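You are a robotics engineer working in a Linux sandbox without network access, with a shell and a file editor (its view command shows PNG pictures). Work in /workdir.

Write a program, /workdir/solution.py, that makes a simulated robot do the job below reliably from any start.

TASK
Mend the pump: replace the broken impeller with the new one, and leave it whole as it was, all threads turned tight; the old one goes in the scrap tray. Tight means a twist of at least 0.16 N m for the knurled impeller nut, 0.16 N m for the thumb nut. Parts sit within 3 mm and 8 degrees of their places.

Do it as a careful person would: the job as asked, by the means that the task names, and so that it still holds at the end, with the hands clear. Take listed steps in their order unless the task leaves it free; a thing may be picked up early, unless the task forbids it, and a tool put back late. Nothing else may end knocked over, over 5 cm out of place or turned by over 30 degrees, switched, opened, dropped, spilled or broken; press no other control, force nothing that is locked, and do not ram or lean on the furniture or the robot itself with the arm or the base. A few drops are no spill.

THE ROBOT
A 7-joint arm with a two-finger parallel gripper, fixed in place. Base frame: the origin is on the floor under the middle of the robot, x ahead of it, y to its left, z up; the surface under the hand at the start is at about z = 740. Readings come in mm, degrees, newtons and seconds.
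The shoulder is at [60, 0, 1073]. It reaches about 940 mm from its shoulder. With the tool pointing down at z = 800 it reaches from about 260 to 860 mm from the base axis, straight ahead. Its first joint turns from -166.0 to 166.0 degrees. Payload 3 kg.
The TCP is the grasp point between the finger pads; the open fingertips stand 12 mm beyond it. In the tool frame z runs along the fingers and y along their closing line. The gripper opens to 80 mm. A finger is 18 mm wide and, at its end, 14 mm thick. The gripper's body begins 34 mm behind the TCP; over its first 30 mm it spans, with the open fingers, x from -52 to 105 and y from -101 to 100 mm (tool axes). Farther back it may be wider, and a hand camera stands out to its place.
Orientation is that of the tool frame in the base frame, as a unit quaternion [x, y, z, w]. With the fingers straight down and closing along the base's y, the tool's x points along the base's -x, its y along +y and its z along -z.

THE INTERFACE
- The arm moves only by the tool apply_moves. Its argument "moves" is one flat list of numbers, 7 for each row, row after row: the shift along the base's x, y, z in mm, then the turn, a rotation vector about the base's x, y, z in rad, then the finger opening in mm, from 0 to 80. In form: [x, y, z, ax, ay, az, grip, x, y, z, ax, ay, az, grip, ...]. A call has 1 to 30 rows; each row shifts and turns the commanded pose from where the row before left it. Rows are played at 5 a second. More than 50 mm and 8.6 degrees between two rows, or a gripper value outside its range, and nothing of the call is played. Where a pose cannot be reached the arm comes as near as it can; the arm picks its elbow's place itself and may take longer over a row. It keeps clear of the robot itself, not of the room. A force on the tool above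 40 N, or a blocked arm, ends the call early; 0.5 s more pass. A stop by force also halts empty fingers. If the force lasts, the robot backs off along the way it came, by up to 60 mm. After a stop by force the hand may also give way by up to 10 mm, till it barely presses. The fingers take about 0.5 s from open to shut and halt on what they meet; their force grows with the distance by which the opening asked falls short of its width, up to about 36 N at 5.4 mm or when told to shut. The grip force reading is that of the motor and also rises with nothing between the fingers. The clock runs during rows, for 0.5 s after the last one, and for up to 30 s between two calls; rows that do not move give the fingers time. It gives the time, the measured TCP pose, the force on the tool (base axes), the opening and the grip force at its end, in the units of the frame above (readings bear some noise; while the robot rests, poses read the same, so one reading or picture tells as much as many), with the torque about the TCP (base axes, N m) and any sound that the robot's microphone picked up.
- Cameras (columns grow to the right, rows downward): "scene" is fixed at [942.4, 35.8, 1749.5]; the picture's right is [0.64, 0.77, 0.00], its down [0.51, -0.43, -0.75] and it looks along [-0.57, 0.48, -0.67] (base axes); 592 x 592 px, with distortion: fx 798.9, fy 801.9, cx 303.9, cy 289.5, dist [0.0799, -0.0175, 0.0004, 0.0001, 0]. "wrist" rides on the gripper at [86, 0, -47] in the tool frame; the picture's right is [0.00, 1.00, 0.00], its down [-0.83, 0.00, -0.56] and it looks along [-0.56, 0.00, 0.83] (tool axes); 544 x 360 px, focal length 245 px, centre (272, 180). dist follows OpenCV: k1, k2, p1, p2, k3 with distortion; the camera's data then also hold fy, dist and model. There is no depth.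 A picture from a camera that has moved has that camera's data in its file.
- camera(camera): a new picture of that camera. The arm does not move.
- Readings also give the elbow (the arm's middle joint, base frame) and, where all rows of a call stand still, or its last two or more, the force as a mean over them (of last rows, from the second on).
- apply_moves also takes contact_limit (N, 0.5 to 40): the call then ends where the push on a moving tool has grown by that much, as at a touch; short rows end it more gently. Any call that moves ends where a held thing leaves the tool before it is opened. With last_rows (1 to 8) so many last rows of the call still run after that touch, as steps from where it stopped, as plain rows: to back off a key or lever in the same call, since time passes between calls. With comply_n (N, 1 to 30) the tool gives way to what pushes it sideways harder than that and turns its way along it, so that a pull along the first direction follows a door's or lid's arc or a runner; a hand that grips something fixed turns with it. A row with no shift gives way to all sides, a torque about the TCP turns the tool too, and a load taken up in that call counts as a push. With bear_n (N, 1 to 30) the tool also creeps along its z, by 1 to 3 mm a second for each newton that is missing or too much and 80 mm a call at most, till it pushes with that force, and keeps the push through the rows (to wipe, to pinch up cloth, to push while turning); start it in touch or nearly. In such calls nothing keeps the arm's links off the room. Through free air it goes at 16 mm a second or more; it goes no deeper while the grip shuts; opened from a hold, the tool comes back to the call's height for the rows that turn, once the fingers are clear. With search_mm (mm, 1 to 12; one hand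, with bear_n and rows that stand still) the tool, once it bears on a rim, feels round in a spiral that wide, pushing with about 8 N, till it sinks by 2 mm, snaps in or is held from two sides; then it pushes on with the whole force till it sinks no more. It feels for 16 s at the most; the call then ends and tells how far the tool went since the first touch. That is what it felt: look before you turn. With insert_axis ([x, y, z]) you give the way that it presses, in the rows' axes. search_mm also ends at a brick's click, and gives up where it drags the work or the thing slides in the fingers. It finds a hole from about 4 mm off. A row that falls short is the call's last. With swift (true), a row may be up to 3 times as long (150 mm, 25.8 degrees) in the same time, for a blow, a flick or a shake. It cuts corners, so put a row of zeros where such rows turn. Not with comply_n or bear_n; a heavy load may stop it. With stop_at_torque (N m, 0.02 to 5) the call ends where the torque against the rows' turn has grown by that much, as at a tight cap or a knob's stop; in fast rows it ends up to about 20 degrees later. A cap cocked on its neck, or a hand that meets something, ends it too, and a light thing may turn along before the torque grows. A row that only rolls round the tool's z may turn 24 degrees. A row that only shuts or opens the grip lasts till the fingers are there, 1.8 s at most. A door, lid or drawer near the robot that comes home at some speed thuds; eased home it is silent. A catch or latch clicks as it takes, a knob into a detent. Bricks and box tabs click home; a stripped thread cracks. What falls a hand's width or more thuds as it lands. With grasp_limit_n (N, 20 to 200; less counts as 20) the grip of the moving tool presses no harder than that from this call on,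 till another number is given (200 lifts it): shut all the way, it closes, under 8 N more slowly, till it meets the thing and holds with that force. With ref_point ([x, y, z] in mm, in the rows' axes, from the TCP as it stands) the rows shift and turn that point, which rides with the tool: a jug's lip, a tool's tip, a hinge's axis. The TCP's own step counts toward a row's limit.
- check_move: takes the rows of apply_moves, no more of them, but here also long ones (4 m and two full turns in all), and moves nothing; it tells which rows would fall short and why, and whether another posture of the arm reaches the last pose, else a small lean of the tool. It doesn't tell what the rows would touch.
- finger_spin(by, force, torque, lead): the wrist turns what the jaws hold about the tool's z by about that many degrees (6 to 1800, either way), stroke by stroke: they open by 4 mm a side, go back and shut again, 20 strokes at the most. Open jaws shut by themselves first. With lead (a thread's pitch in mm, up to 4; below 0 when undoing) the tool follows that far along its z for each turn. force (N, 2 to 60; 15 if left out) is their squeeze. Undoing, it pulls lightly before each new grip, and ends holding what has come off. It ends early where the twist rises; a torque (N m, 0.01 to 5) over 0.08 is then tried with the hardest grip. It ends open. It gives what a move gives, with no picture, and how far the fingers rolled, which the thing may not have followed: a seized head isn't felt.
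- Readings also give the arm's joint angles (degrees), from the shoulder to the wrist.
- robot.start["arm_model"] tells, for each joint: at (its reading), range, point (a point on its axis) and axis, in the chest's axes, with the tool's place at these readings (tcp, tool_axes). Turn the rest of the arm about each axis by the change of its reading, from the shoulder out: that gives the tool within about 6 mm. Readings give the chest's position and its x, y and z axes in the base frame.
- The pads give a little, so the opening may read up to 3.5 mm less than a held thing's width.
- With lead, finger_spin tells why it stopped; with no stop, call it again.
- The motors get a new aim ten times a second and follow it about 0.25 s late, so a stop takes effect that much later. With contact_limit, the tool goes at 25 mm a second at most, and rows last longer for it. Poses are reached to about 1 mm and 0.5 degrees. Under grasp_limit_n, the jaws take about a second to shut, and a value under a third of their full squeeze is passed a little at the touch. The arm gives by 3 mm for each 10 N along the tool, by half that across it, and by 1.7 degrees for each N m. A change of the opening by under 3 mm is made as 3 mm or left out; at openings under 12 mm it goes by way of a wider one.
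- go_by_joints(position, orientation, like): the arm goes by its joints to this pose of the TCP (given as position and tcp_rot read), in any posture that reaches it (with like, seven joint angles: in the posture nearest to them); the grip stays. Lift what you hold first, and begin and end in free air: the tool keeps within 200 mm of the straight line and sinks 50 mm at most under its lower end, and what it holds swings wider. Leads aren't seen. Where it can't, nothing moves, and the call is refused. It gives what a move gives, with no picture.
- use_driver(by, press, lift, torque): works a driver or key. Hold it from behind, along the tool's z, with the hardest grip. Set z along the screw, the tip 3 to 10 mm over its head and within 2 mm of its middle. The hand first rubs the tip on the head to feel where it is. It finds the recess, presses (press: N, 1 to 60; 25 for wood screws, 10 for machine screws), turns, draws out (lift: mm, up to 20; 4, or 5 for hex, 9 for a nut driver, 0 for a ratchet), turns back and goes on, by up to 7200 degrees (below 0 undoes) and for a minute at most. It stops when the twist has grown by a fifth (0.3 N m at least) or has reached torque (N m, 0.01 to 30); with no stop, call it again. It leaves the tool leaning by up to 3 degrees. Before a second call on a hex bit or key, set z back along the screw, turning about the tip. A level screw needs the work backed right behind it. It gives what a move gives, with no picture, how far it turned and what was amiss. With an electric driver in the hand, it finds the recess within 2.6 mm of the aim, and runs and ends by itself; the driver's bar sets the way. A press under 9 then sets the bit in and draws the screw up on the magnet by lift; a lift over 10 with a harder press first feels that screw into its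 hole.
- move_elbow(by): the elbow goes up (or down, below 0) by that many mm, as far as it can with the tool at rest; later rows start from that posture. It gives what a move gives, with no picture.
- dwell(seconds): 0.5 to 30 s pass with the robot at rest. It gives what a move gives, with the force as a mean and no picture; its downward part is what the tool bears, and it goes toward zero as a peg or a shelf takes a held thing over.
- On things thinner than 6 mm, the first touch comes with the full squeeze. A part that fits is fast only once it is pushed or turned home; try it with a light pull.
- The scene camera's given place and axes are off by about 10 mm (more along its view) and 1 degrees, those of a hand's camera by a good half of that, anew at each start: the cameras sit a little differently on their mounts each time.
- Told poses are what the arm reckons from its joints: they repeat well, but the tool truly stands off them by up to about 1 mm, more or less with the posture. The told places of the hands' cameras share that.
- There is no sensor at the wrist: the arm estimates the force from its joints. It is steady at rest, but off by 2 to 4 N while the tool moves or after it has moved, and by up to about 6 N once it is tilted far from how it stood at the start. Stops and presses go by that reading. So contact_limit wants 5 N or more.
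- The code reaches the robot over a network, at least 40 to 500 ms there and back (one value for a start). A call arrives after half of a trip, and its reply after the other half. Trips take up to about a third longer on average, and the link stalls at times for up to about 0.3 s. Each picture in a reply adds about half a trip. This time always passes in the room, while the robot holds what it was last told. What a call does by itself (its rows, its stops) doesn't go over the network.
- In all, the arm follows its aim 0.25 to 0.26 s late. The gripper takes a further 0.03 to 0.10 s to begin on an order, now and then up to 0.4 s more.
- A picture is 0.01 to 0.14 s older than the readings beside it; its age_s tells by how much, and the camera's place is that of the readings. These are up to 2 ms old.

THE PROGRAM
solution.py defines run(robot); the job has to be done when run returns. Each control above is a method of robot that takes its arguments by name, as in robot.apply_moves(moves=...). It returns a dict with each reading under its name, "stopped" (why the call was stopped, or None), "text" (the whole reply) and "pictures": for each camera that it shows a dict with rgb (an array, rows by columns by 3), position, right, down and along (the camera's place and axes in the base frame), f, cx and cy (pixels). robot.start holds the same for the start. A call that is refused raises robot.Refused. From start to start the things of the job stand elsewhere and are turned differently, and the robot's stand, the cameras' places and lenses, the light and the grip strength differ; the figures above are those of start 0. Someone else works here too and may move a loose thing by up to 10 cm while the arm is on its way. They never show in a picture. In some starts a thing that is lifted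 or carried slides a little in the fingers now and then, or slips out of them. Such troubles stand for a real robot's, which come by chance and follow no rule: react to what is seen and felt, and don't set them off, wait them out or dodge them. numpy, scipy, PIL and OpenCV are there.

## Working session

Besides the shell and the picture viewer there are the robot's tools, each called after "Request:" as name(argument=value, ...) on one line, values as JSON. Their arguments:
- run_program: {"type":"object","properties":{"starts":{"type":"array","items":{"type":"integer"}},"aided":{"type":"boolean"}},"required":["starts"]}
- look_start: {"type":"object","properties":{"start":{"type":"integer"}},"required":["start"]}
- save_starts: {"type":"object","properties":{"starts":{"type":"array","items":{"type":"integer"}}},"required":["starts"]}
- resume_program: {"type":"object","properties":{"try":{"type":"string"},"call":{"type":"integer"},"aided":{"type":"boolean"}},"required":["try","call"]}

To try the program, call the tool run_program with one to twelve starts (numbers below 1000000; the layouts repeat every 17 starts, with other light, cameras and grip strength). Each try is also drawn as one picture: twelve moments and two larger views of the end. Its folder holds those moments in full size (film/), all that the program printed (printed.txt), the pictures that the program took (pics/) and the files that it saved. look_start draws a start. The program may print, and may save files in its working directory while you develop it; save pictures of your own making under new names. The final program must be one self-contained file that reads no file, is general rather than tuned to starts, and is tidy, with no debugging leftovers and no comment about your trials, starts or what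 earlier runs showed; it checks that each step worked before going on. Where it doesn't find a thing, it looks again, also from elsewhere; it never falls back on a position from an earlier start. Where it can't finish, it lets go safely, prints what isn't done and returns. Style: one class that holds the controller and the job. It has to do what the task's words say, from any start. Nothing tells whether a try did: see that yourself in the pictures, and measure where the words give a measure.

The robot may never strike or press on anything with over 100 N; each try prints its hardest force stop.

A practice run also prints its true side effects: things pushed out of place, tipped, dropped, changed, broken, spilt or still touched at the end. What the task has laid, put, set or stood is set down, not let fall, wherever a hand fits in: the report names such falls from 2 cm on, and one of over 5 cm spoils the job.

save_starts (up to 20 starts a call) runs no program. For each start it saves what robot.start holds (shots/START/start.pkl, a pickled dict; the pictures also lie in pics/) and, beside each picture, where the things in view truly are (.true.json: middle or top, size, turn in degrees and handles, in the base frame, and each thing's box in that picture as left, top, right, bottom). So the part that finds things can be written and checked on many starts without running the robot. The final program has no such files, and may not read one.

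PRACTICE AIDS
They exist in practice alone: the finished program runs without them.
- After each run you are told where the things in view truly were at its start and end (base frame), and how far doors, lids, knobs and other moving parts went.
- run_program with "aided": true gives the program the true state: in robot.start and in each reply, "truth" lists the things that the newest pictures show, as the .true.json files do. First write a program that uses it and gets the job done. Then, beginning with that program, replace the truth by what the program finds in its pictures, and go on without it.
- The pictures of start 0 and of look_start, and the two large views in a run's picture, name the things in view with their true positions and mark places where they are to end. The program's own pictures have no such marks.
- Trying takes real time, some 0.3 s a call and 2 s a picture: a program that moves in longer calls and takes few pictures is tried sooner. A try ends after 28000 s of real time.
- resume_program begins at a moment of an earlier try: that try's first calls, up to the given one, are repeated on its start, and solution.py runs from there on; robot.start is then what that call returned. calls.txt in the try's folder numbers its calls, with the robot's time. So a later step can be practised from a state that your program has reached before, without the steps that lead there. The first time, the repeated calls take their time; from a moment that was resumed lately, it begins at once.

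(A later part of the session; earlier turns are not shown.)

View /workdir/v/a.png

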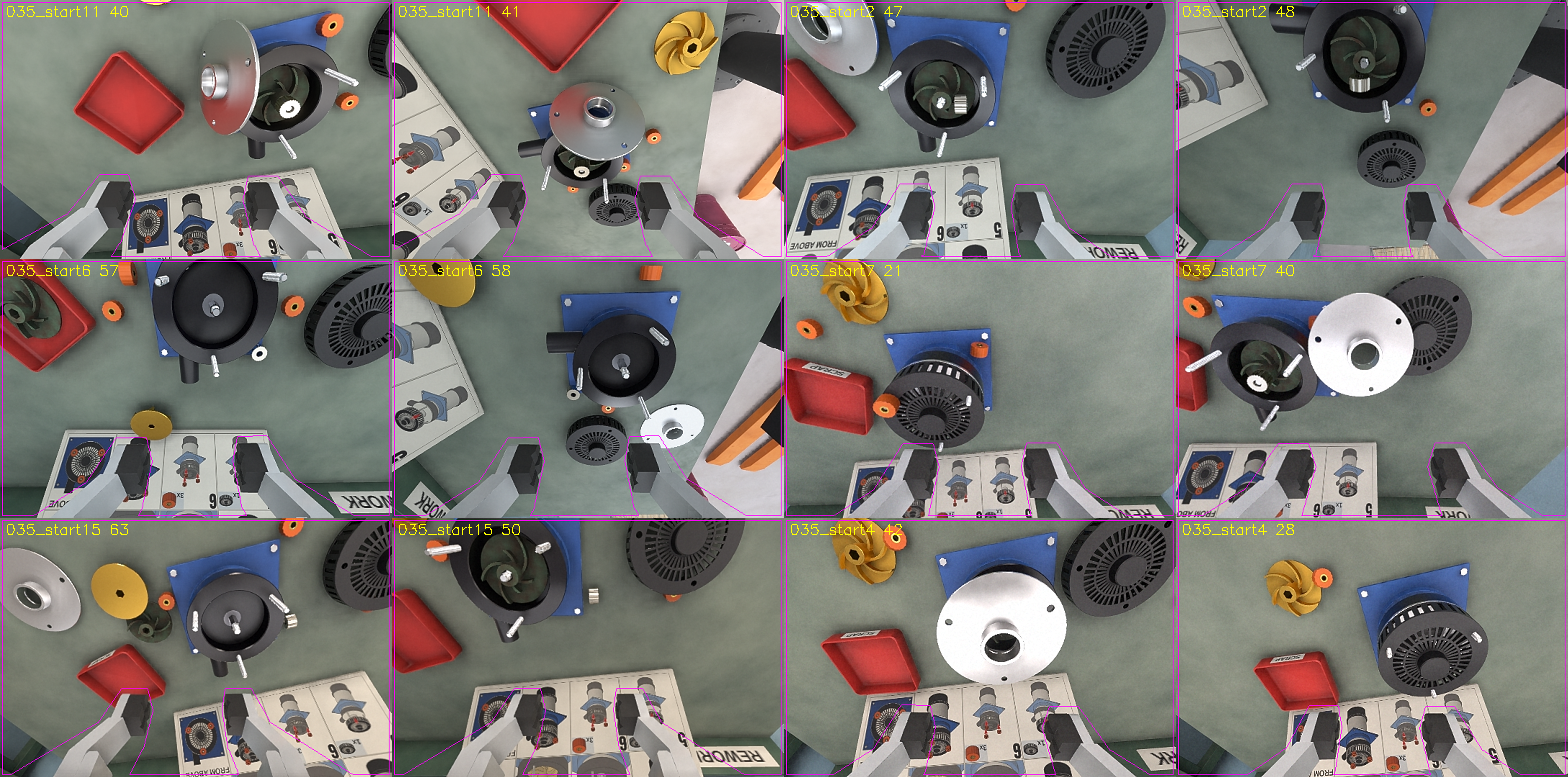

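Request:
resume_program(try="032_start9", call=22, aided=true)

```text
start 9: the program crashed; ended at 67 s after 23 calls; force stops 0; side effects: none; picture: runs/036_start9/film.png
truly, at the start (base frame, mm): new impeller middle [411.0, 507.0, 753.0], turned 38.0 degrees; suction plate middle [470.0, 329.0, 815.0], turned -45.0 degrees; strainer cage middle [470.0, 329.0, 831.0], turned -45.0 degrees; thumb nut middle [508.0, 367.0, 845.0], turned -45.0 degrees; thumb nut middle [418.0, 343.0, 845.0], turned -45.0 degrees; thumb nut middle [484.0, 277.0, 845.0], turned -45.0 degrees; scrap top [695.0, 106.0, 744.0], turned 20.0 degrees
truly, at the end (base frame, mm): new impeller middle [411.0, 507.0, 753.0], turned 38.0 degrees; suction plate middle [470.0, 329.0, 815.0], turned -45.0 degrees; strainer cage middle [470.0, 329.0, 831.0], turned -45.0 degrees; thumb nut middle [508.0, 367.0, 845.0], turned -45.0 degrees; thumb nut middle [418.0, 343.0, 845.0], turned -45.0 degrees; thumb nut middle [484.0, 277.0, 845.0], turned -45.0 degrees; scrap top [695.0, 106.0, 744.0], turned 20.0 degrees; leaflet middle [715.0, 468.0, 873.0], turned -53.0 degrees
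[275.         430.         739.81954676] 63.44560949439878
0 h 12.3 [243.   0.   0.] [-0.4  0.   1.2] [50.2, 28.8, 9.9, 137.7, -19.0, 14.7, -166.1]
30 h 23.4 [243.  26. -13.] [ 0.5 -1.2 -0.8] [67.2, 34.2, -4.4, 149.4, -3.8, -33.2, -175.5]
45 short
55 short
65 short
75 short
Traceback (most recent call last):
  File "solution.py", line 1211, in run
    main(d); print('t', d.reply['time_s'], 'pics', d.n, 'calls', d.calls)
    ~~~~^^^
  File "solution.py", line 1221, in main
    r = d.raw.check_move(moves=[float(v) for v in row]); print({k: v for k, v in r.items() if k != 'pictures'})
        ^^^^^^^^^^^^^^^^
AttributeError: 'types.SimpleNamespace' object has no attribute 'check_move'
```

```bash
cd /workdir && wc -l pump.py && sed -n 1,420p pump.py
```

```text
1104 pump.py
"""Mends the pump: strips it, swaps the impeller and builds it up again.

Lengths are in mm and angles in degrees. A hand pose is [x, y, z, yaw, lean about x, lean about y].
The place of a part is the middle of its underside.
"""
from functools import partial
from itertools import combinations
from types import SimpleNamespace as Record

import cv2
import numpy as np
from scipy.ndimage import maximum_filter1d
from scipy.optimize import least_squares
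from scipy.spatial.transform import Rotation

UP = np.array([0.0, 0.0, 1.0])
FINGERS_DOWN = Rotation.from_quat([0, 1, 0, 0])
TABLE = 740.0
CELL = 5.0
REACH = 695.0
CRUISE = 140.0
LOW = 49.0
STROKE = (-83.0, 107.0)
TIGHT = 0.25

PUMP_RADIUS = 64.0
PUMP_TOP = 113.0
STUD_ANGLES = np.radians([90, 210, 330])
STUDS = 54.0 * np.c_[np.cos(STUD_ANGLES), np.sin(STUD_ANGLES), np.zeros(3)]
STUD_TIP = 109.5
SHAFT_TIP = 87.0
OUTLET = np.array([[28.0, 70.0, 55.0], [28.0, 78.0, 55.0], [28.0, 86.0, 55.0]])
BASE_CORNERS = np.array([[x * a, y * b, 6.0] for x in (-1, 1) for y in (-1, 1) for a, b in ((70, 55), (55, 70), (70, 70))])
TRAY_FLOOR = 4.0

# rings: the edges that a part shows, as (kind, radius, height, number of points, number of sides).
# face: a circle (radius, height) on which its colour shows. period: the turn after which it looks the same.
# hold: the height of the TCP over its underside. level, tip: the heights of its seat and of what it slips over.
THUMB_NUT = dict(
    rings=[('rim', 12.2, 13.8, 32, 0), ('foot', 12.1, 0.4, 32, 0), ('mark', 4.95, 14.3, 24, 0), ('bore', 3.2, 14.1, 12, 0)],
    colour='orange', face=(8.5, 14), radius=12.2, height=14, period=0,
    hold=13.5, width=24, opening=36, level=98, tip=STUD_TIP, lead=1.0)
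KNURLED_NUT = dict(
    rings=[('rim', 11.05, 14, 32, 0), ('foot', 11.15, 0.6, 32, 0), ('bore', 4.45, 14, 24, 0)],
    colour='grey', face=(8, 14), radius=11.1, height=14, period=0,
    hold=14.2, width=22, opening=34, level=74, tip=SHAFT_TIP, lead=1.25)
CAGE = dict(
    rings=[('rim', 64, 27.8, 96, 0), ('foot', 63.8, 0, 96, 0), ('holes', 3.6, 28.2, 16, 0), ('rim', 16.9, 42.2, 40, 0)],
    colour='dark', face=(56, 28), radius=64, height=43, period=120,
    hold=42.5, width=33, opening=48, level=70, tip=STUD_TIP, lead=0)
PLATE = dict(
    rings=[('rim', 63.85, 3.7, 96, 0), ('foot', 63.5, 0, 96, 0), ('holes', 3.57, 4, 16, 0), ('rim', 20, 19, 40, 0),
           ('mark', 16.6, 18.5, 40, 0)],
    colour='grey', face=(56, 4), radius=64, height=19, period=120,
    hold=18.5, width=41, opening=55, level=66, tip=STUD_TIP, lead=0)
IMPELLER = dict(
    rings=[('rim', 38.6, 3, 64, 0), ('foot', 38.4, 0, 64, 0), ('rim', 11.1, 27, 32, 0), ('hole', 5.2, 27.2, 36, 6)],
    colour='brass', face=(31, 3), radius=38.6, height=27, period=60,
    hold=25.6, width=22.4, opening=36, level=47, tip=SHAFT_TIP, lead=0)
TRAY = dict(
    rings=[('rim', 62.5, 30, 64, 4), ('foot', 62.5, 0, 64, 4)],
    colour='red', face=(52, 30), radius=86, height=30, period=90, hold=30, level=0)


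class PumpRepair:
    """The arm's controller, the seeing and the job."""

    def __init__(self, robot):
        self.robot = robot
        self.arm = robot.start['arm_model']
        self.chest = np.array(robot.start['chest position'], float)
        self.shoulder = self.chest + self.arm['point'][0]
        self.grip = 80.0
        self.held = None
        self.read(robot.start)
        origin, axes = self.told_camera(robot.start['pictures']['wrist'])
        to_tool = self.turn_of(self.pose).inv()
        self.lens = Record(origin=to_tool.apply(origin - self.pose[:3]), axes=to_tool.apply(axes))
        self.mount = np.zeros(6)
        self.table = TABLE
        self.tint = np.zeros(2)
        self.pump, self.pump_yaw = None, 0.0
        span = np.arange(-600, 1200, CELL)
        self.cells = np.dstack(np.meshgrid(span, span))
        self.free = np.zeros(self.cells.shape[:2], bool)
        self.wall = self.brink = None
        self.nuts = [self.new_part(f'thumb nut {k + 1}', THUMB_NUT) for k in range(3)]
        self.cage = self.new_part('strainer cage', CAGE)
        self.plate = self.new_part('suction plate', PLATE)
        self.knurled = self.new_part('impeller nut', KNURLED_NUT)
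        self.old = self.new_part('broken impeller', dict(IMPELLER, colour='dark'))
        self.new = self.new_part('new impeller', IMPELLER)
        self.tray = self.new_part('scrap tray', TRAY)
        self.things = [*self.nuts, self.cage, self.plate, self.knurled, self.old, self.new, self.tray]

    def new_part(self, name, kind):
        return Record(name=name, model=self.outline(kind['rings']), place=None, yaw=0.0, spot=None,
                      seat=None, rise=0.0, untouched=True, **kind)

    # ---- Geometry

    @staticmethod
    def about_z(angle):
        return Rotation.from_euler('z', angle, degrees=True)

    @staticmethod
    def nearest(angle, to, period=360.0):
        return angle + period * np.round((to - angle) / period)

    @staticmethod
    def apart(a, b):
        return np.linalg.norm(np.asarray(a)[..., :2] - np.asarray(b)[..., :2], axis=-1)

    @staticmethod
    def circle(radius, z, count=12):
        angle = np.arange(count) * 2 * np.pi / count
        return np.c_[radius * np.cos(angle), radius * np.sin(angle), np.full(count, z)]

    @staticmethod
    def raised(pose, by):
        return pose + [0, 0, by, 0, 0, 0]

    def bearing(self, place):
        return np.degrees(np.arctan2(place[..., 1] - self.shoulder[1], place[..., 0] - self.shoulder[0]))

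    def turn_of(self, pose):
        return Rotation.from_rotvec(np.radians([pose[4], pose[5], 0])) * self.about_z(pose[3]) * FINGERS_DOWN

    def hand(self, place, yaw, pitch=0.0, roll=0.0, back=0.0):
        """The pose at a place, or so far back from it that the camera comes nearer over it."""
        heading = self.about_z(yaw)
        return np.r_[place + heading.apply([back, 0, 0]), yaw, heading.apply([roll, pitch, 0])[:2]]

    def stretch(self, pose):
        """The distance from the shoulder to the wrist."""
        along = self.turn_of(pose).apply(UP)
        arm = pose[:3] - 207 * along - self.shoulder
        return np.hypot(arm @ along, np.linalg.norm(np.cross(arm, along)) - 88)

    def within_reach(self, pose):
        inward = -self.about_z(self.bearing(pose)).apply([5, 0, 0])
        for _ in range(80):
            if self.stretch(pose) < REACH:
                break
            pose = pose + [*inward, 0, 0, 0]
        return pose

    # ---- The arm

    def read(self, reply, aim=None):
        """Takes in the readings, and keeps track of the commanded pose."""
        self.reply = reply
        self.force = np.array(reply['force'], float)
        self.width = reply['gripper_width']
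        place, rot = np.array(reply['position'], float), Rotation.from_quat(reply['tcp_rot'])
        fingers = rot.apply(UP)
        axis = np.cross(-UP, fingers)
        lean = axis / max(np.linalg.norm(axis), 1e-9) * np.arctan2(np.linalg.norm(axis), -fingers[2])
        yaw = np.degrees((Rotation.from_rotvec(-lean) * rot * FINGERS_DOWN.inv()).as_rotvec()[2])
        self.pose = np.r_[place, self.nearest(yaw, self.bearing(place) - reply['joint angles'][6]), np.degrees(lean[:2])]
        self.short = any('out of reach' in key for key in reply)
        if aim is None or reply.get('stopped') or self.short:
            self.aim = self.pose.copy()
        else:
            self.aim = aim + (0.3 if np.linalg.norm(self.force) < 4 else 0) * (self.pose - aim)
        if self.held and self.width < self.held.width - 8:
            part, self.held = self.held, None
            part.place = np.array([*place[:2], self.table])
            raise RuntimeError(f'the {part.name} slipped out of the fingers')

    def play(self, poses, grip=None, **options):
        """Plays one row for each pose; tells whether all of them ran."""
        self.grip = self.grip if grip is None else grip
        rows, last = [], self.aim
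        for pose in poses:
            rows += [*(pose - last)[:3], *(self.turn_of(pose) * self.turn_of(last).inv()).as_rotvec(), self.grip]
            last = pose
        reply = self.robot.apply_moves(moves=[float(value) for value in rows], **options)
        self.read(reply, None if 'bear_n' in options else last)
        return not reply['stopped'] and not self.short

    def path(self, start, goal, step=40.0, turn=8.0):
        change = goal - start
        count = np.ceil(max(1, np.linalg.norm(change[:3]) / step, np.linalg.norm(change[3:]) / turn - 1e-3))
        return [start + change * (k + 1) / count for k in range(int(count))]

    def glide(self, goal, step=40.0, **options):
        return self.follow(self.path(self.aim, goal, step), **options)

    def follow(self, poses, **options):
        return all(self.play(poses[k:k + 30], **options) for k in range(0, len(poses), 30))

    def move(self, goal, step=40.0):
        if not self.glide(goal, step):
            raise RuntimeError('the hand was held up on its way')

    def settle(self, goal):
        """Moves to a pose and works off what the joints' friction leaves."""
        self.move(goal, 15)
        for _ in range(4):
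            error = goal - self.pose
            if np.abs(error[:2]).max() < 0.35 and abs(error[2]) < 0.6 and np.abs(error[3:]).max() < 0.35:
                break
            self.play([self.aim + 0.7 * np.clip(error, -3, 3)])

    def lower(self, z, limit=6.0, step=1.5):
        """Goes down to a height, or till the hand feels something; tells whether it got there."""
        return self.glide(self.raised(self.aim, z - self.aim[2]), step, contact_limit=limit)

    def jaws(self, opening):
        if opening:
            self.held = None
        self.play([self.aim], opening)

    def rise(self):
        """Brings the empty hand to the height at which it clears the pump."""
        if self.aim[2] < self.table + CRUISE - 2:
            self.move(self.raised(self.aim, self.table + CRUISE - self.aim[2]), 25)

    def travel(self, goal):
        """Goes up, across and down; a load goes gently, and no higher than what stands in its way calls for."""
        if np.abs(goal - self.aim)[[0, 1, 3, 4, 5]].max() <= 3:
            corners = [self.aim, goal]
        elif self.held:
            corners = np.array([self.aim] + self.path(self.aim, goal, 14))
            corners[:, 2] = maximum_filter1d([self.least_height(pose) for pose in corners], 3)
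            corners[:, 2] = np.maximum(corners[:, 2], min(self.aim[2], goal[2]))
            corners = [self.aim, *corners, goal]
        else:
            corners = [self.aim, *(self.raised(end, max(0, self.table + CRUISE - end[2])) for end in (self.aim, goal)), goal]
        poses = [pose for start, end in zip(corners, corners[1:]) if np.abs(end - start).max() > 0.5
                 for pose in self.path(start, end, 25 if self.held else 35)]
        if not self.follow(poses):
            raise RuntimeError('the hand was held up on its way')

    def least_height(self, pose):
        """How high the hand has to be at a pose for itself and its load to pass over everything."""
        part = self.held
        rim = self.turn_of(pose).apply(part.offset) + self.circle(part.radius, -part.radius * abs(np.sin(np.radians(part.pitch))), 24)
        for height in np.arange(LOW, PUMP_TOP + 15, 5):
            pose = self.raised(pose, self.table + height - rim[0, 2] - pose[2])
            if min(self.clearance(pose, part), self.gap(pose[:3] + rim, part)) > 9:
                break
        return pose[2]

    def raise_elbow(self):
        """Brings an elbow that has drifted sideways back over the line to the hand."""
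        sideways = self.about_z(self.bearing(self.pose)).apply([0, 1, 0])
        if abs((self.reply['elbow'] - self.shoulder) @ sideways) > 70:
            self.read(self.robot.move_elbow(by=60))

    def by_joints(self, angles):
        place, rot = np.array(self.arm['tcp'], float), Rotation.from_matrix(np.array(self.arm['tool_axes']).T)
        for point, axis, at, angle in reversed(list(zip(self.arm['point'], self.arm['axis'], self.arm['at'], angles))):
            turn = Rotation.from_rotvec(np.array(axis) / np.linalg.norm(axis) * np.radians(angle - at))
            place, rot = turn.apply(place - point) + point, turn * rot
        try:
            self.read(self.robot.go_by_joints(position=(place + self.chest).tolist(), orientation=rot.as_quat().tolist(),
                                              like=[float(angle) for angle in angles]))
        except self.robot.Refused:
            return False
        return True

    def take_posture(self, bearing):
        """Brings the elbow up, by way of an upright arm where the robot's own mast is in the way."""
        ready = np.array([bearing, 0, 0, 110, 0, 70, 0.0])
        if self.by_joints(ready):
            return
        now = np.array(self.reply['joint angles'], float)
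        for goal in (now + [40, 0, 0, 0, 0, 0, 0], [now[0] + 40, -20, now[2], 20, 0, 20, now[6]],
                     [bearing - 20, -20, 0, 20, 0, 20, 48], ready):
            start = np.array(self.reply['joint angles'], float)
            count = int(np.ceil(np.abs(goal - start).max() / 45))
            arrived = [self.by_joints(start + (goal - start) * (k + 1) / count) for k in range(count)]
        if not all(arrived[-1:]):
            raise RuntimeError('the arm found no way to its working posture')

    # ---- Pictures

    @staticmethod
    def told_camera(picture):
        return np.array(picture['position'], float), np.array([picture['right'], picture['down'], picture['along']], float)

    def view_of(self, picture):
        rgb = np.asarray(picture['rgb'], np.uint8)
        hue, saturation, value = cv2.split(cv2.cvtColor(cv2.GaussianBlur(rgb, (0, 0), 0.8).astype(np.float32) / 255,
                                                        cv2.COLOR_RGB2HSV))
        soft = cv2.GaussianBlur(np.log(rgb.astype(np.float32) + 5), (0, 0), 1.5)
        view = Record(told=self.told_camera(picture), focal=np.array([picture['f'], picture.get('fy', picture['f'])]),
                      middle=np.array([picture['cx'], picture['cy']]), hue=(hue + 180) % 360 - 180, saturation=saturation,
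                      value=value, chroma=soft[..., 1:2] - soft[..., ::2],
                      log=cv2.GaussianBlur(np.log(rgb.astype(np.float32) + 20), (0, 0), 0.8))
        view.origin, view.axes = view.told
        return view

    def look(self):
        """A picture from the hand, with the hand's pose and a mask of what the fingers leave in sight."""
        view = self.view_of(self.robot.camera(camera='wrist')['pictures']['wrist'])
        self.remount(view, self.mount)
        view.rot = Rotation.from_matrix(view.told[1].T @ self.lens.axes)
        view.tcp = view.told[0] - view.rot.apply(self.lens.origin)
        view.sight = np.zeros_like(view.value)
        view.sight[3:-3, 3:-3] = 1
        for side in (-1, 1):
            for piece in (((12.5, 0, 15), (-12, 0, 19)), ((-10, 0, 19), (-34, 6, 45))):
                corners = np.array([[x, side * (self.width / 2 + y), z] for z, *ys in piece for y in ys for x in (-10, 10)])
                pixels = self.project(view, view.tcp + view.rot.apply(corners))
                cv2.fillConvexPoly(view.sight, cv2.convexHull(np.round(pixels).astype(np.int32)), 0)
        return view

    @staticmethod
    def remount(view, mount):
        """Corrects the told camera by a shift and a turn (in 0.01 rad) in its own axes."""
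        origin, axes = view.told
        view.origin = origin + mount[:3] @ axes
        view.axes = Rotation.from_rotvec(mount[3:] / 100).as_matrix() @ axes

    @staticmethod
    def project(view, points):
        local = (points - view.origin) @ view.axes.T
        return local[..., :2] / np.maximum(local[..., 2:], 1e-2) * view.focal + view.middle

    @staticmethod
    def on_plane(view, pixels, z):
        ray = (pixels - view.middle) / view.focal @ view.axes[:2] + view.axes[2]
        return view.origin + ray * (z - view.origin[2]) / np.minimum(ray[..., 2:], -1e-3)

    @staticmethod
    def sample(image, pixels):
        flat = np.clip(pixels, -9, 9999).reshape(-1, 2).astype(np.float32)
        grid = np.resize(flat, (len(flat) // 1024 + 1, 1024, 2))
        values = cv2.remap(np.asarray(image, np.float32), grid, None, cv2.INTER_LINEAR, borderMode=cv2.BORDER_REPLICATE)
        return values.reshape(-1, *image.shape[2:])[:len(flat)].reshape((*pixels.shape[:-1], *image.shape[2:]))

    def mask(self, view, colour):
        hues = {'red': (-15, 9), 'orange': (11, 28), 'brass': (27, 62)}
        if colour in hues:
            return (view.hue > hues[colour][0]) & (view.hue < hues[colour][1]) & (view.saturation > 0.33)
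        bare = np.linalg.norm(view.chroma - self.tint, axis=-1) < 0.055
        usual = np.median(view.value[bare]) if bare.any() else 0.5
        if colour == 'dark':
            return view.value < 0.8 * usual
        if colour == 'grey':
            return (view.saturation < 0.33) & (~bare | (view.value > 1.2 * usual))
        return bare & (view.value > 0.45 * usual)

    # ---- Edge models

    @staticmethod
    def outline(rings):
        """Rows of: point, outward normal, the side it is seen from, whether it bounds a wall, dark inside, keyed."""
        rows = []
        for kind, radius, z, count, sides in rings:
            angle = (np.arange(count) + 0.5) * 2 * np.pi / count
            facing = np.round(angle * sides / (2 * np.pi)) * 2 * np.pi / sides if sides else angle
            ring = (radius / np.cos(angle - facing))[:, None] * np.c_[np.cos(angle), np.sin(angle), 0 * angle] + z * UP
            flags = [-1 if kind == 'foot' else 1, kind in ('rim', 'foot'), kind in ('bore', 'hole', 'holes'),
                     kind == 'holes' or sides > 0]
            for centre in STUDS if kind == 'holes' else [0]:
                rows.append(np.c_[ring + centre, np.cos(facing), np.sin(facing), 0 * angle, np.tile(flags, (count, 1))])
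        return np.vstack(rows)

    def edges(self, view, model, place, rot):
        """Where a model's edge points lie in a picture, their normals there, and which of them are in sight."""
        turn = rot.as_matrix()
        points = np.asarray(place)[..., None, :] + model[:, :3] @ turn.T
        outward = model[:, 3:6] @ turn.T
        pixels = self.project(view, points)
        along = self.project(view, points + 0.1 * np.cross(turn[:, 2], outward)) - pixels
        sight = view.origin - points
        above = sight @ turn[:, 2]
        normal = along[..., ::-1] * [-1, 1] * np.sign(above)[..., None] / (np.linalg.norm(along, axis=-1)[..., None] + 1e-9)
        slant = 0.1 * np.linalg.norm(sight, axis=-1)
        seen = (above * model[:, 6] > slant) | ((model[:, 7] > 0) & ((sight * outward).sum(-1) > slant))
        return pixels, normal, seen & (self.sample(view.sight, pixels) > 0.9)

    @staticmethod
    def contrast(step, dark):
        return np.where(dark > 0, step.mean(-1), np.sqrt((step ** 2).mean(-1)))

    def match(self, view, model, places, rot):
        """How well the picture's edges agree with the model at each of many places."""
        scores = []
        for chunk in np.array_split(places, len(places) // 1000 + 1):
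            pixels, normal, seen = self.edges(view, model, chunk, rot)
            across, along = (self.sample(view.log, pixels + way) - self.sample(view.log, pixels - way)
                             for way in (1.3 * normal, 1.3 * normal[..., ::-1] * [-1, 1]))
            strength = np.maximum(self.contrast(across, model[:, 8]) - np.sqrt((along ** 2).mean(-1)), 0)
            scores.append((strength / (strength + 0.08) * seen).sum(-1) / np.maximum(seen.sum(-1), 0.4 * len(model)))
        return np.concatenate(scores)

    def fit(self, view, model, pose_of, spread):
        """Fits the parameters of pose_of to the picture's edges; gives them and the share of edges that were found."""
        spread = np.asarray(spread, float)
        x, index = np.zeros(len(spread)), np.arange(len(model))

        def miss(x):
            place, rot = pose_of(x)
            return ((self.project(view, place + rot.apply(model[:, :3])) - found) * normal).sum(1)

        for reach in (4, 2.5, 1.5, 1.5):
            pixels, normal, seen = self.edges(view, model, *pose_of(x))
            offsets = np.arange(-reach - 0.75, reach + 0.76, 0.25)
            profile = np.exp(self.sample(view.log, pixels[:, None] + offsets[:, None] * normal[:, None]))
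            step = (profile[:, 4:] - profile[:, :-4]) / profile.mean((1, 2))[:, None, None]
            strength, offsets = self.contrast(step, model[:, 8:9]), offsets[3:-3]
            peak = (strength[:, 1:-1] >= strength[:, :-2]) & (strength[:, 1:-1] >= strength[:, 2:])
            best = np.argmax(peak * strength[:, 1:-1] * np.exp(-0.5 * (offsets / reach) ** 2), 1)
            a, b, c = (strength[index, best + k] for k in range(3))
            shift = offsets[best] + 0.25 * np.clip(0.5 * (a - c) / np.minimum(a - 2 * b + c, -1e-6), -1, 1)
            weight = seen * peak[index, best] * np.clip(b / 0.08, 0, 1) * (b > 0.02)
            found = pixels + shift[:, None] * normal
            for _ in range(3):
                error = miss(x)
                slope = np.array([miss(x + 0.01 * unit) - error for unit in np.eye(len(x))]).T / 0.01
                trust = slope.T * weight / (1 + (error / (0.35 * reach)) ** 2) ** 2
                x = x - np.linalg.solve(trust @ slope + np.diag(spread ** -2), trust @ error + x / spread ** 2)
        return x, (weight * (np.abs(miss(x)) < 0.9)).sum() / max(seen.sum(), 0.4 * len(model))

    def refine(self, view, part, place, yaw, spread):
```

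```bash
cd /workdir && sed -n 420,780p pump.py
```

```text
    def refine(self, view, part, place, yaw, spread):
        """Fits an upright part from a place near its own; gives place, yaw and quality."""
        x, quality = self.fit(view, part.model, lambda x: (place + x[:3], self.about_z(yaw + x[3])), [*spread, 1e-2])
        place = place + x[:3]
        if part.period:
            keyed = part.model[part.model[:, 9] > 0]
            yaws = yaw + np.arange(-part.period / 2, part.period / 2, 1.0)
            yaw = max(yaws, key=lambda turn: self.match(view, keyed, place[None], self.about_z(turn))[0])
            x, quality = self.fit(view, part.model, lambda x: (place + x[:3], self.about_z(yaw + x[3])), [*spread, 3])
            place, yaw = place + x[:3], yaw + x[3]
        return place, yaw, quality

    def search(self, view, part, around, radius, allowed=None):
        """The best fit of an upright part on the level of a place, within a radius of it."""
        step = 1.5 * (view.origin[2] - around[2]) / view.focal[0]
        span = np.arange(-radius, radius + step, step)
        places = around + np.stack(np.meshgrid(span, span, [0]), -1).reshape(-1, 3)
        places = places[self.apart(places, around) <= radius]
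        if allowed:
            places = places[allowed(places)]
        shown = self.sample(self.mask(view, part.colour) * view.sight, self.project(view, places[:, None] + self.circle(*part.face)))
        share = shown.mean(1)
        places = places[share >= max(0.5, share.max(initial=0) - 0.25)]
        best = around, part.yaw, 0.0
        if len(places):
            yaws = part.yaw + (np.arange(-44, 45, 4) if part is self.tray else np.zeros(1))
            scores = np.array([self.match(view, part.model[::2], places, self.about_z(yaw)) for yaw in yaws])
            for _ in range(3):
                turn, index = np.unravel_index(scores.argmax(), scores.shape)
                if scores[turn, index] > 0:
                    best = max(best, self.refine(view, part, places[index], yaws[turn], [3, 3, 0.1]), key=lambda fit: fit[2])
                    scores[:, self.apart(places, places[index]) < 4 * step] = 0
        return best

    # ---- The pump and the table

    def nut_triangle(self, view, distortion=None):
        """The pump's middle and yaw from three orange blobs that lie as its thumb nuts do, or None."""
        _, _, stats, centres = cv2.connectedComponentsWithStats(self.mask(view, 'orange').astype(np.uint8))
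        pixels = centres[1:][stats[1:, cv2.CC_STAT_AREA] > 25]
        if len(pixels) < 3:
            return None
        if distortion is not None:
            matrix = np.array([[view.focal[0], 0, view.middle[0]], [0, view.focal[1], view.middle[1]], [0, 0, 1]])
            pixels = cv2.undistortPoints(pixels[:, None], matrix, np.array(distortion, float), P=matrix)[:, 0]
        points = self.on_plane(view, pixels, self.table + PUMP_TOP - 6)
        trios = points[list(combinations(range(len(points)), 3))]
        errors = np.abs(self.apart(trios, np.roll(trios, 1, 1)) - self.apart(STUDS[0], STUDS[1])).max(1)
        middles = trios.mean(1)
        cage = self.sample(view.value, self.project(view, middles[:, None] + self.circle(35, -8))).mean(1)
        errors[(cage > 0.75 * np.median(view.value)) | (self.apart(middles, self.shoulder) > 900)] = np.inf
        if errors.min() > 14:
            return None
        corners, middle = trios[errors.argmin()], middles[errors.argmin()]
        spokes = (corners - middle) @ [1, 1j, 0]
        return np.array([*middle[:2], self.table]), np.degrees(np.angle((spokes ** 3).sum())) / 3 - 90

    def overview(self, place, side, height=290.0):
        self.travel(self.within_reach(self.hand(np.array([*place[:2], self.table + height]), self.bearing(place) + side)))
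        return self.look()

    def spot_pump(self):
        """Finds the pump roughly: in the room's picture, else by looking over the table from the hand."""
        picture = self.robot.camera(camera='scene')['pictures']['scene']
        seen = self.nut_triangle(self.view_of(picture), picture.get('dist'))
        self.take_posture(min(self.bearing(seen[0] if seen else self.pose), 100))
        sweep = [self.shoulder + self.about_z(bearing).apply([560, 0, 0]) for bearing in (90, 60, 30, 0, -30, -60)]
        for place in ([seen[0]] if seen else []) + sweep:
            seen = self.nut_triangle(self.overview(place, 0, 330))
            if seen:
                self.pump, self.pump_yaw = seen
                return
        raise RuntimeError('the pump is not in sight')

    def calibrate(self, views, radius):
        """Solves for the pump's pose and the hand camera's true mounting, from the thumb nuts seen from all sides."""
        nut = self.nuts[0]
        top = nut.height * UP

        def seats(x):
            return self.pump + x[6:9] + nut.level * UP + self.about_z(self.pump_yaw + x[9]).apply(STUDS)

        def errors(x):
            for view in views:
                self.remount(view, x[:6])
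            tops = seats(x) + top
            return np.r_[np.ravel([self.project(view, tops[k]) - pixel for view, k, pixel in sightings]), x[:3] / 20, x[3:6] / 4]

        x, sightings = np.r_[self.mount, np.zeros(4)], []
        for view in views:
            self.remount(view, self.mount)
            for k, seat in enumerate(seats(x)):
                place, _, quality = self.refine(view, nut, self.search(view, nut, seat, radius)[0], 0, [3, 3, 3])
                if quality > 0.5:
                    sightings.append((view, k, self.project(view, place + top)))
        if len(sightings) < 1.5 * len(views):
            raise RuntimeError('the thumb nuts are not seen well enough')
        x = least_squares(errors, x, loss='soft_l1', f_scale=0.5).x
        if np.median(np.abs(errors(x))) > 0.7:
            raise RuntimeError('the views of the pump disagree')
        self.mount, self.pump, self.pump_yaw = x[:6], self.pump + x[6:9], self.pump_yaw + x[9]
        self.table = self.pump[2]

    def seen_at(self, views, layer, points):
        """The values of one layer of the pictures at those of the points that are in sight."""
        pixels = [self.project(view, points) for view in views]
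        return np.concatenate([self.sample(getattr(view, layer), at)[self.sample(view.sight, at) > 0.9]
                               for view, at in zip(views, pixels)])

    def chart(self, view):
        """Enters what a picture shows of the bare table in the map."""
        pixels = self.project(view, np.dstack([self.cells, np.full(self.free.shape, self.table)]))
        slope = self.apart(self.cells, view.origin) / (view.origin[2] - self.table)
        seen = (self.sample(view.sight, pixels) > 0.9) & (slope < 2.2)
        bare = seen & (self.sample(self.mask(view, 'table'), pixels) > 0.5)
        self.free = np.where(seen & (slope < 0.6), bare, self.free | bare)

    def on_map(self, layer, points):
        return self.sample(layer, (points[..., :2] - self.cells[0, 0]) / CELL)

    @staticmethod
    def room_in(area):
        return CELL * cv2.distanceTransform(area.astype(np.uint8), cv2.DIST_L2, 5)

    def chart_walls(self):
        """Maps the distance to the table's front edge, and to every wide area behind it that isn't bare table."""
        behind = np.any([self.on_map(self.free, self.cells * share) > 0.9 for share in np.arange(0.4, 1, 0.03)], 0)
        tall = self.room_in(self.room_in(behind & ~self.free) < 90) < 95
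        self.wall, self.brink = self.room_in(~tall) - self.room_in(tall), self.room_in(behind)

    def survey(self):
        """Measures the pump, maps the table, finds the new impeller and the tray, and plans where the parts will lie."""
        self.spot_pump()
        high = [self.overview(self.pump, side) for side in (-90, 0, 90, 180)]
        self.calibrate(high, 40)
        near = []
        for height, side, roll in ((175, 144, 0), (175, 48, 0), (190, 20, 20), (190, 20, -20), (175, -48, 0)):
            self.move(self.within_reach(self.hand(self.pump + height * UP, self.bearing(self.pump) + side, roll=roll)))
            near.append(self.look())
        for radius in (20, 4):
            self.calibrate(high + near, radius)
        self.pump_yaw = min(self.pump_yaw + np.array([0, 120, -120]), key=lambda yaw: np.mean(
            self.seen_at(high, 'chroma', self.pump + self.about_z(yaw).apply(BASE_CORNERS))[:, 1]))
        self.tint = np.median(self.seen_at(high, 'chroma', self.pump + self.circle(150, 0, 90)), 0)
        for view in high:
            self.chart(view)
        self.chart_walls()
        for part, middle in zip(self.things[:-1], [*self.about_z(self.pump_yaw).apply(STUDS), *np.zeros((5, 3))]):
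            part.seat = self.pump + middle + part.level * UP
            part.yaw = self.pump_yaw
            part.place = None if part is self.new else part.seat
        for thing in (self.new, self.tray):
            if not any(self.sight(view, thing, self.pump, 480) for view in high):
                thing.place = self.pump
                self.locate(thing)
        for part in (self.cage, self.plate, *self.nuts, self.knurled):
            self.choose_spot(part)

    def choose_spot(self, part):
        """Picks a place for a part: roomy, handy, well in from the table's edge and clear of the robot's mast."""
        room = self.room_in(cv2.medianBlur(self.free.astype(np.uint8), 3))
        for other in self.things:
            for place in (other.place, other.spot):
                if other is not part and place is not None:
                    room = np.minimum(room, self.apart(self.cells, place) - other.radius)
        room -= max(part.radius, 25)
        way, reach, bearing = self.apart(self.cells, self.pump), self.apart(self.cells, self.shoulder), self.bearing(self.cells)
        cost = self.apart(self.cells, part.seat) + sum(weight * np.maximum(excess, 0) for weight, excess in (
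            (6, 38 - room), (3, 170 + part.radius / 2 - way), (2, 150 - self.wall), (2, 160 - part.radius - self.brink),
            (8, bearing - 108), (2, reach - 690), (2, 440 - reach)))
        cost[(room < 15) | (way < 150) | (reach < 370) | (reach > 750) | (bearing > 118)] = np.inf
        if not np.isfinite(cost.min()):
            raise RuntimeError(f'there is no room for the {part.name}')
        part.spot = np.array([*self.cells[np.unravel_index(cost.argmin(), cost.shape)], self.table])

    def check_spot(self, part):
        """Looks whether the place meant for a part is still bare, and picks another if it isn't."""
        for _ in range(4):
            self.travel(self.within_reach(self.hand(part.spot + 200 * UP, self.bearing(part.spot), back=10)))
            self.chart(self.look())
            if self.free[self.apart(self.cells, part.spot) < part.radius + 10].mean() > 0.97:
                return
            self.choose_spot(part)

    # ---- Finding things

    def sight(self, view, thing, around, radius):
        """Looks in a picture for a thing that stands on the table, and notes its place."""
        def allowed(places):
            clear = (self.apart(places, self.pump) > PUMP_RADIUS + thing.radius) & (self.on_map(self.wall, places) > 0)
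            for other in self.things:
                if other is not thing and other.place is not None and other.colour == thing.colour:
                    clear &= self.apart(places, other.place) > other.radius
            return clear

        place, yaw, quality = self.search(view, thing, np.array([*around[:2], self.table]), radius, allowed)
        if quality > 0.55:
            thing.place, thing.yaw = place, yaw
        return quality > 0.55

    def locate(self, thing):
        """Looks for a thing round its last place, from several sides and then from higher up."""
        last = thing.place
        for height, radius in ((200, 150), (320, 450)):
            for side in (0, 90, 180, -90):
                if self.sight(self.overview(last, side, height), thing, last, radius):
                    return
        raise RuntimeError(f'the {thing.name} is not in sight')

    def viewpoint(self, part, pose):
        """A pose over a grip from which the part is seen nearly from above."""
        pose = self.raised(pose, 75)
        back = pose + [*self.about_z(pose[3]).apply([min(45, 78 - part.radius), 0, 0]), 0, 0, 0]
        return self.within_reach(back if self.clearance(back, part) > 10 else pose)

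    def seat_hand(self, part):
        """The hand's yaw at a seat: for keyed parts, with the camera between two studs."""
        bearing = self.bearing(part.seat)
        return self.nearest(self.pump_yaw + 90, bearing + 20, 120) if part.period else bearing + 12

    def on_seat(self, part):
        """Looks whether a part sits on its studs or shaft, and notes how far it stands over its seat."""
        pose = self.hand(part.seat + part.hold * UP, self.seat_hand(part))
        self.travel(self.viewpoint(part, pose) if part.period else self.raised(pose, 75))
        view = self.look()
        places = part.seat + np.arange(0 if part.untouched else -2, 0.1 if part.untouched else 25, 0.5)[:, None] * UP
        model, rot = part.model[part.model[:, 9] == 0], self.about_z(self.pump_yaw)
        place = places[self.match(view, model, places, rot).argmax()]
        shift, quality = self.fit(view, model, lambda x: (place + x, rot), [1, 1, 0.3] if part.untouched else [0.3, 0.3, 2])
        place = place + shift
        shown = self.sample(self.mask(view, part.colour), self.project(view, place + self.circle(*part.face))).mean()
        seen = quality > 0.55 and shown > 0.4 and self.apart(place, part.seat) < 2
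        if seen and part.untouched and part is not self.old:
            part.seat = np.array([*place[:2], part.seat[2]])
        if seen:
            part.place, part.yaw, part.rise = place, self.pump_yaw, 0.0 if part.untouched else place[2] - part.seat[2]
        return seen or part.untouched

    # ---- Gripping and carrying

    def gap(self, points, part):
        """The least gap between some points and everything but the part that is being handled."""
        posts = [(self.pump, PUMP_RADIUS, PUMP_TOP)]
        posts += [(self.pump + point, 15, 62) for point in self.about_z(self.pump_yaw).apply(OUTLET)]
        for other in self.things:
            if other is not part and other.place is not None and not (other is self.tray and part is self.old):
                posts += [(other.place, other.radius, min(other.height, 30)), (other.place, min(other.radius, 20), other.height)]
        heights = points[:, 2] - self.table
        gaps = [np.maximum(self.apart(points, place) - radius, heights - top).min() for place, radius, top in posts]
        return min(*gaps, (self.on_map(self.wall, points) + 0.45 * heights).min())

    def clearance(self, pose, part):
        """The room that the hand has at a pose."""
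        body = [[x, y, z] for x in (-52, -13, 26, 65, 105) for y in np.linspace(-101, 101, 9) for z in (-34, -110)]
        fingers = [[x, side * (part.opening / 2 + y), z] for x in (-9, 9) for side in (-1, 1) for y, z in ((14, 12), (28, -25))]
        points = pose[:3] + self.turn_of(pose).apply(body + fingers)
        return min(self.gap(points, part), points[:len(body), 2].min() - self.table)

    def best_hand(self, part, pose_of, yaws, pitches):
        """Of the poses for these yaws and pitches, the one that is in reach, clear, upright and least turned."""
        def merit(choice):
            pose = pose_of(*choice)
            side = choice[0] - self.bearing(pose)
            if not -112 < side < 200:
                return -np.inf
            return (min(self.clearance(pose, part), 20) - 3 * max(0, self.stretch(pose) - REACH)
                    - 0.6 * abs(choice[1] - pitches[0]) - 0.01 * abs(side - 12))

        return max(((yaw, pitch) for yaw in yaws for pitch in pitches), key=merit)

    def any_yaw(self, place):
        return self.bearing(place) + np.arange(-105, 196, 15)

    def plan_grip(self, part):
        """Yaw, pitch and pose for gripping a loose part: if it can be, so that the part goes straight onto the pump."""
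        def pose_of(yaw, pitch):
            return self.hand(part.place + (part.hold + 0.14 * abs(pitch)) * UP, yaw, pitch)

        if part.period:
            fitting = part.yaw + self.seat_hand(part) - self.pump_yaw
            for yaws in (fitting + np.arange(-2, 3) * 360, fitting + np.arange(-12, 13) * 60):
                yaw, _ = self.best_hand(part, pose_of, yaws, [0])
                pose = pose_of(yaw, 0)
                if -112 < yaw - self.bearing(pose) < 200 and self.clearance(pose, part) > 6 and self.stretch(pose) < REACH:
                    return 0, pose
        yaw, pitch = self.best_hand(part, pose_of, self.any_yaw(part.place), [0, -8, 8, -15, 15, -21, 22, 30])
        return pitch, pose_of(yaw, pitch)

    def reach_down(self, part, pose):
        """Brings the open fingers round a part, feeling for anything in their way."""
        self.grip = part.opening
        over = self.raised(pose, part.height + 18 - part.hold)
        self.move(self.raised(pose, max(self.aim[2], over[2]) - pose[2]))
        self.move(over)
        for _ in range(3):
            if self.lower(pose[2] + 1, 8, 5) or self.pose[2] < pose[2] + 3:
                self.settle(pose)
                return
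            self.move(self.raised(pose, self.pose[2] + 3 - pose[2]))
        raise RuntimeError(f'something is in the way of the fingers at the {part.name}')

    def grasp(self, part, pitch=0.0):
        """Shuts the fingers on a part at its known place, and notes how it lies in them."""
        self.jaws(0)
        if abs(self.width - part.width) > 4:
            self.jaws(part.opening + 10)
            raise RuntimeError(f'the fingers missed the {part.name}')
        self.hold(part, pitch)

    def hold(self, part, pitch=0.0):
        part.offset = self.turn_of(self.pose).inv().apply(part.place - self.pose[:3]) * [1, 0, 1]
        part.pitch, part.twist, part.slide = pitch, part.yaw - self.pose[3], 0.0
        part.untouched, part.first_look = False, None
        self.held = part

    def in_hand(self, view, state):
        """Fits the held part, starting from a state [offset, pitch, twist]; gives the state and the quality."""
        part = self.held

        def pose_of(x):
            x = state + x
            return (view.tcp + view.rot.apply(x[:3]),
                    view.rot * self.turn_of(self.hand(np.zeros(3), 0, x[3])).inv() * self.about_z(x[4]))

        x, quality = self.fit(view, part.model, pose_of, [1.5, 1, 1, 2, 2 if part.period else 1e-2])
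        return state + x, quality

    def check_grip(self):
        """Looks whether the held part has moved in the fingers since the first look, and follows it."""
        part, view = self.held, self.look()
        known = np.r_[part.offset, part.pitch, part.twist]
        if part.first_look is None:
            part.first_look = self.in_hand(view, known)
            return
        first, first_quality = part.first_look
        state, quality = self.in_hand(view, first)
        if quality < 0.85 * first_quality:
            slides = np.array([[x, 0, z] for x in np.arange(-12, 12.1) for z in np.arange(-4, 15.1)])
            guesses = []
            for pivot in np.arange(-40, 41, 4):
                offsets = Rotation.from_euler('y', -pivot, degrees=True).apply(first[:3]) + slides
                rot = view.rot * self.turn_of(self.hand(np.zeros(3), 0, first[3] + pivot)).inv() * self.about_z(first[4])
                scores = self.match(view, part.model[::2], view.tcp + view.rot.apply(offsets), rot)
                guesses.append((scores.max(), np.r_[offsets[scores.argmax()], first[3] + pivot, first[4]]))
            fits = [self.in_hand(view, guess) for _, guess in sorted(guesses, key=lambda pair: -pair[0])[:4]]
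            state, quality = max([(state, quality + 0.05), *fits], key=lambda fit: fit[1])
        change = state - first
        large = part.radius > 30
        if np.linalg.norm(change[:3]) > (0.8 if large else 1.5) or np.abs(change[3:]).max() > (1.5 if large else 5):
            known += change * [1, 0, 1, large or abs(change[3]) > 5, 1]
            part.offset, part.pitch, part.twist = known[:3], known[3], known[4]
            part.slide += np.linalg.norm(change[:3])
            part.first_look = state, quality

    def carrying(self, place, yaw, pitch=None):
        """The pose that brings the lowest point of the held part to a place."""
        part = self.held
        pitch = part.pitch if pitch is None else pitch
        pose = self.hand(place + part.radius * abs(np.sin(np.radians(pitch - part.pitch))) * UP, yaw, pitch)
        pose[:3] -= self.turn_of(pose).apply(part.offset)
        return pose
```

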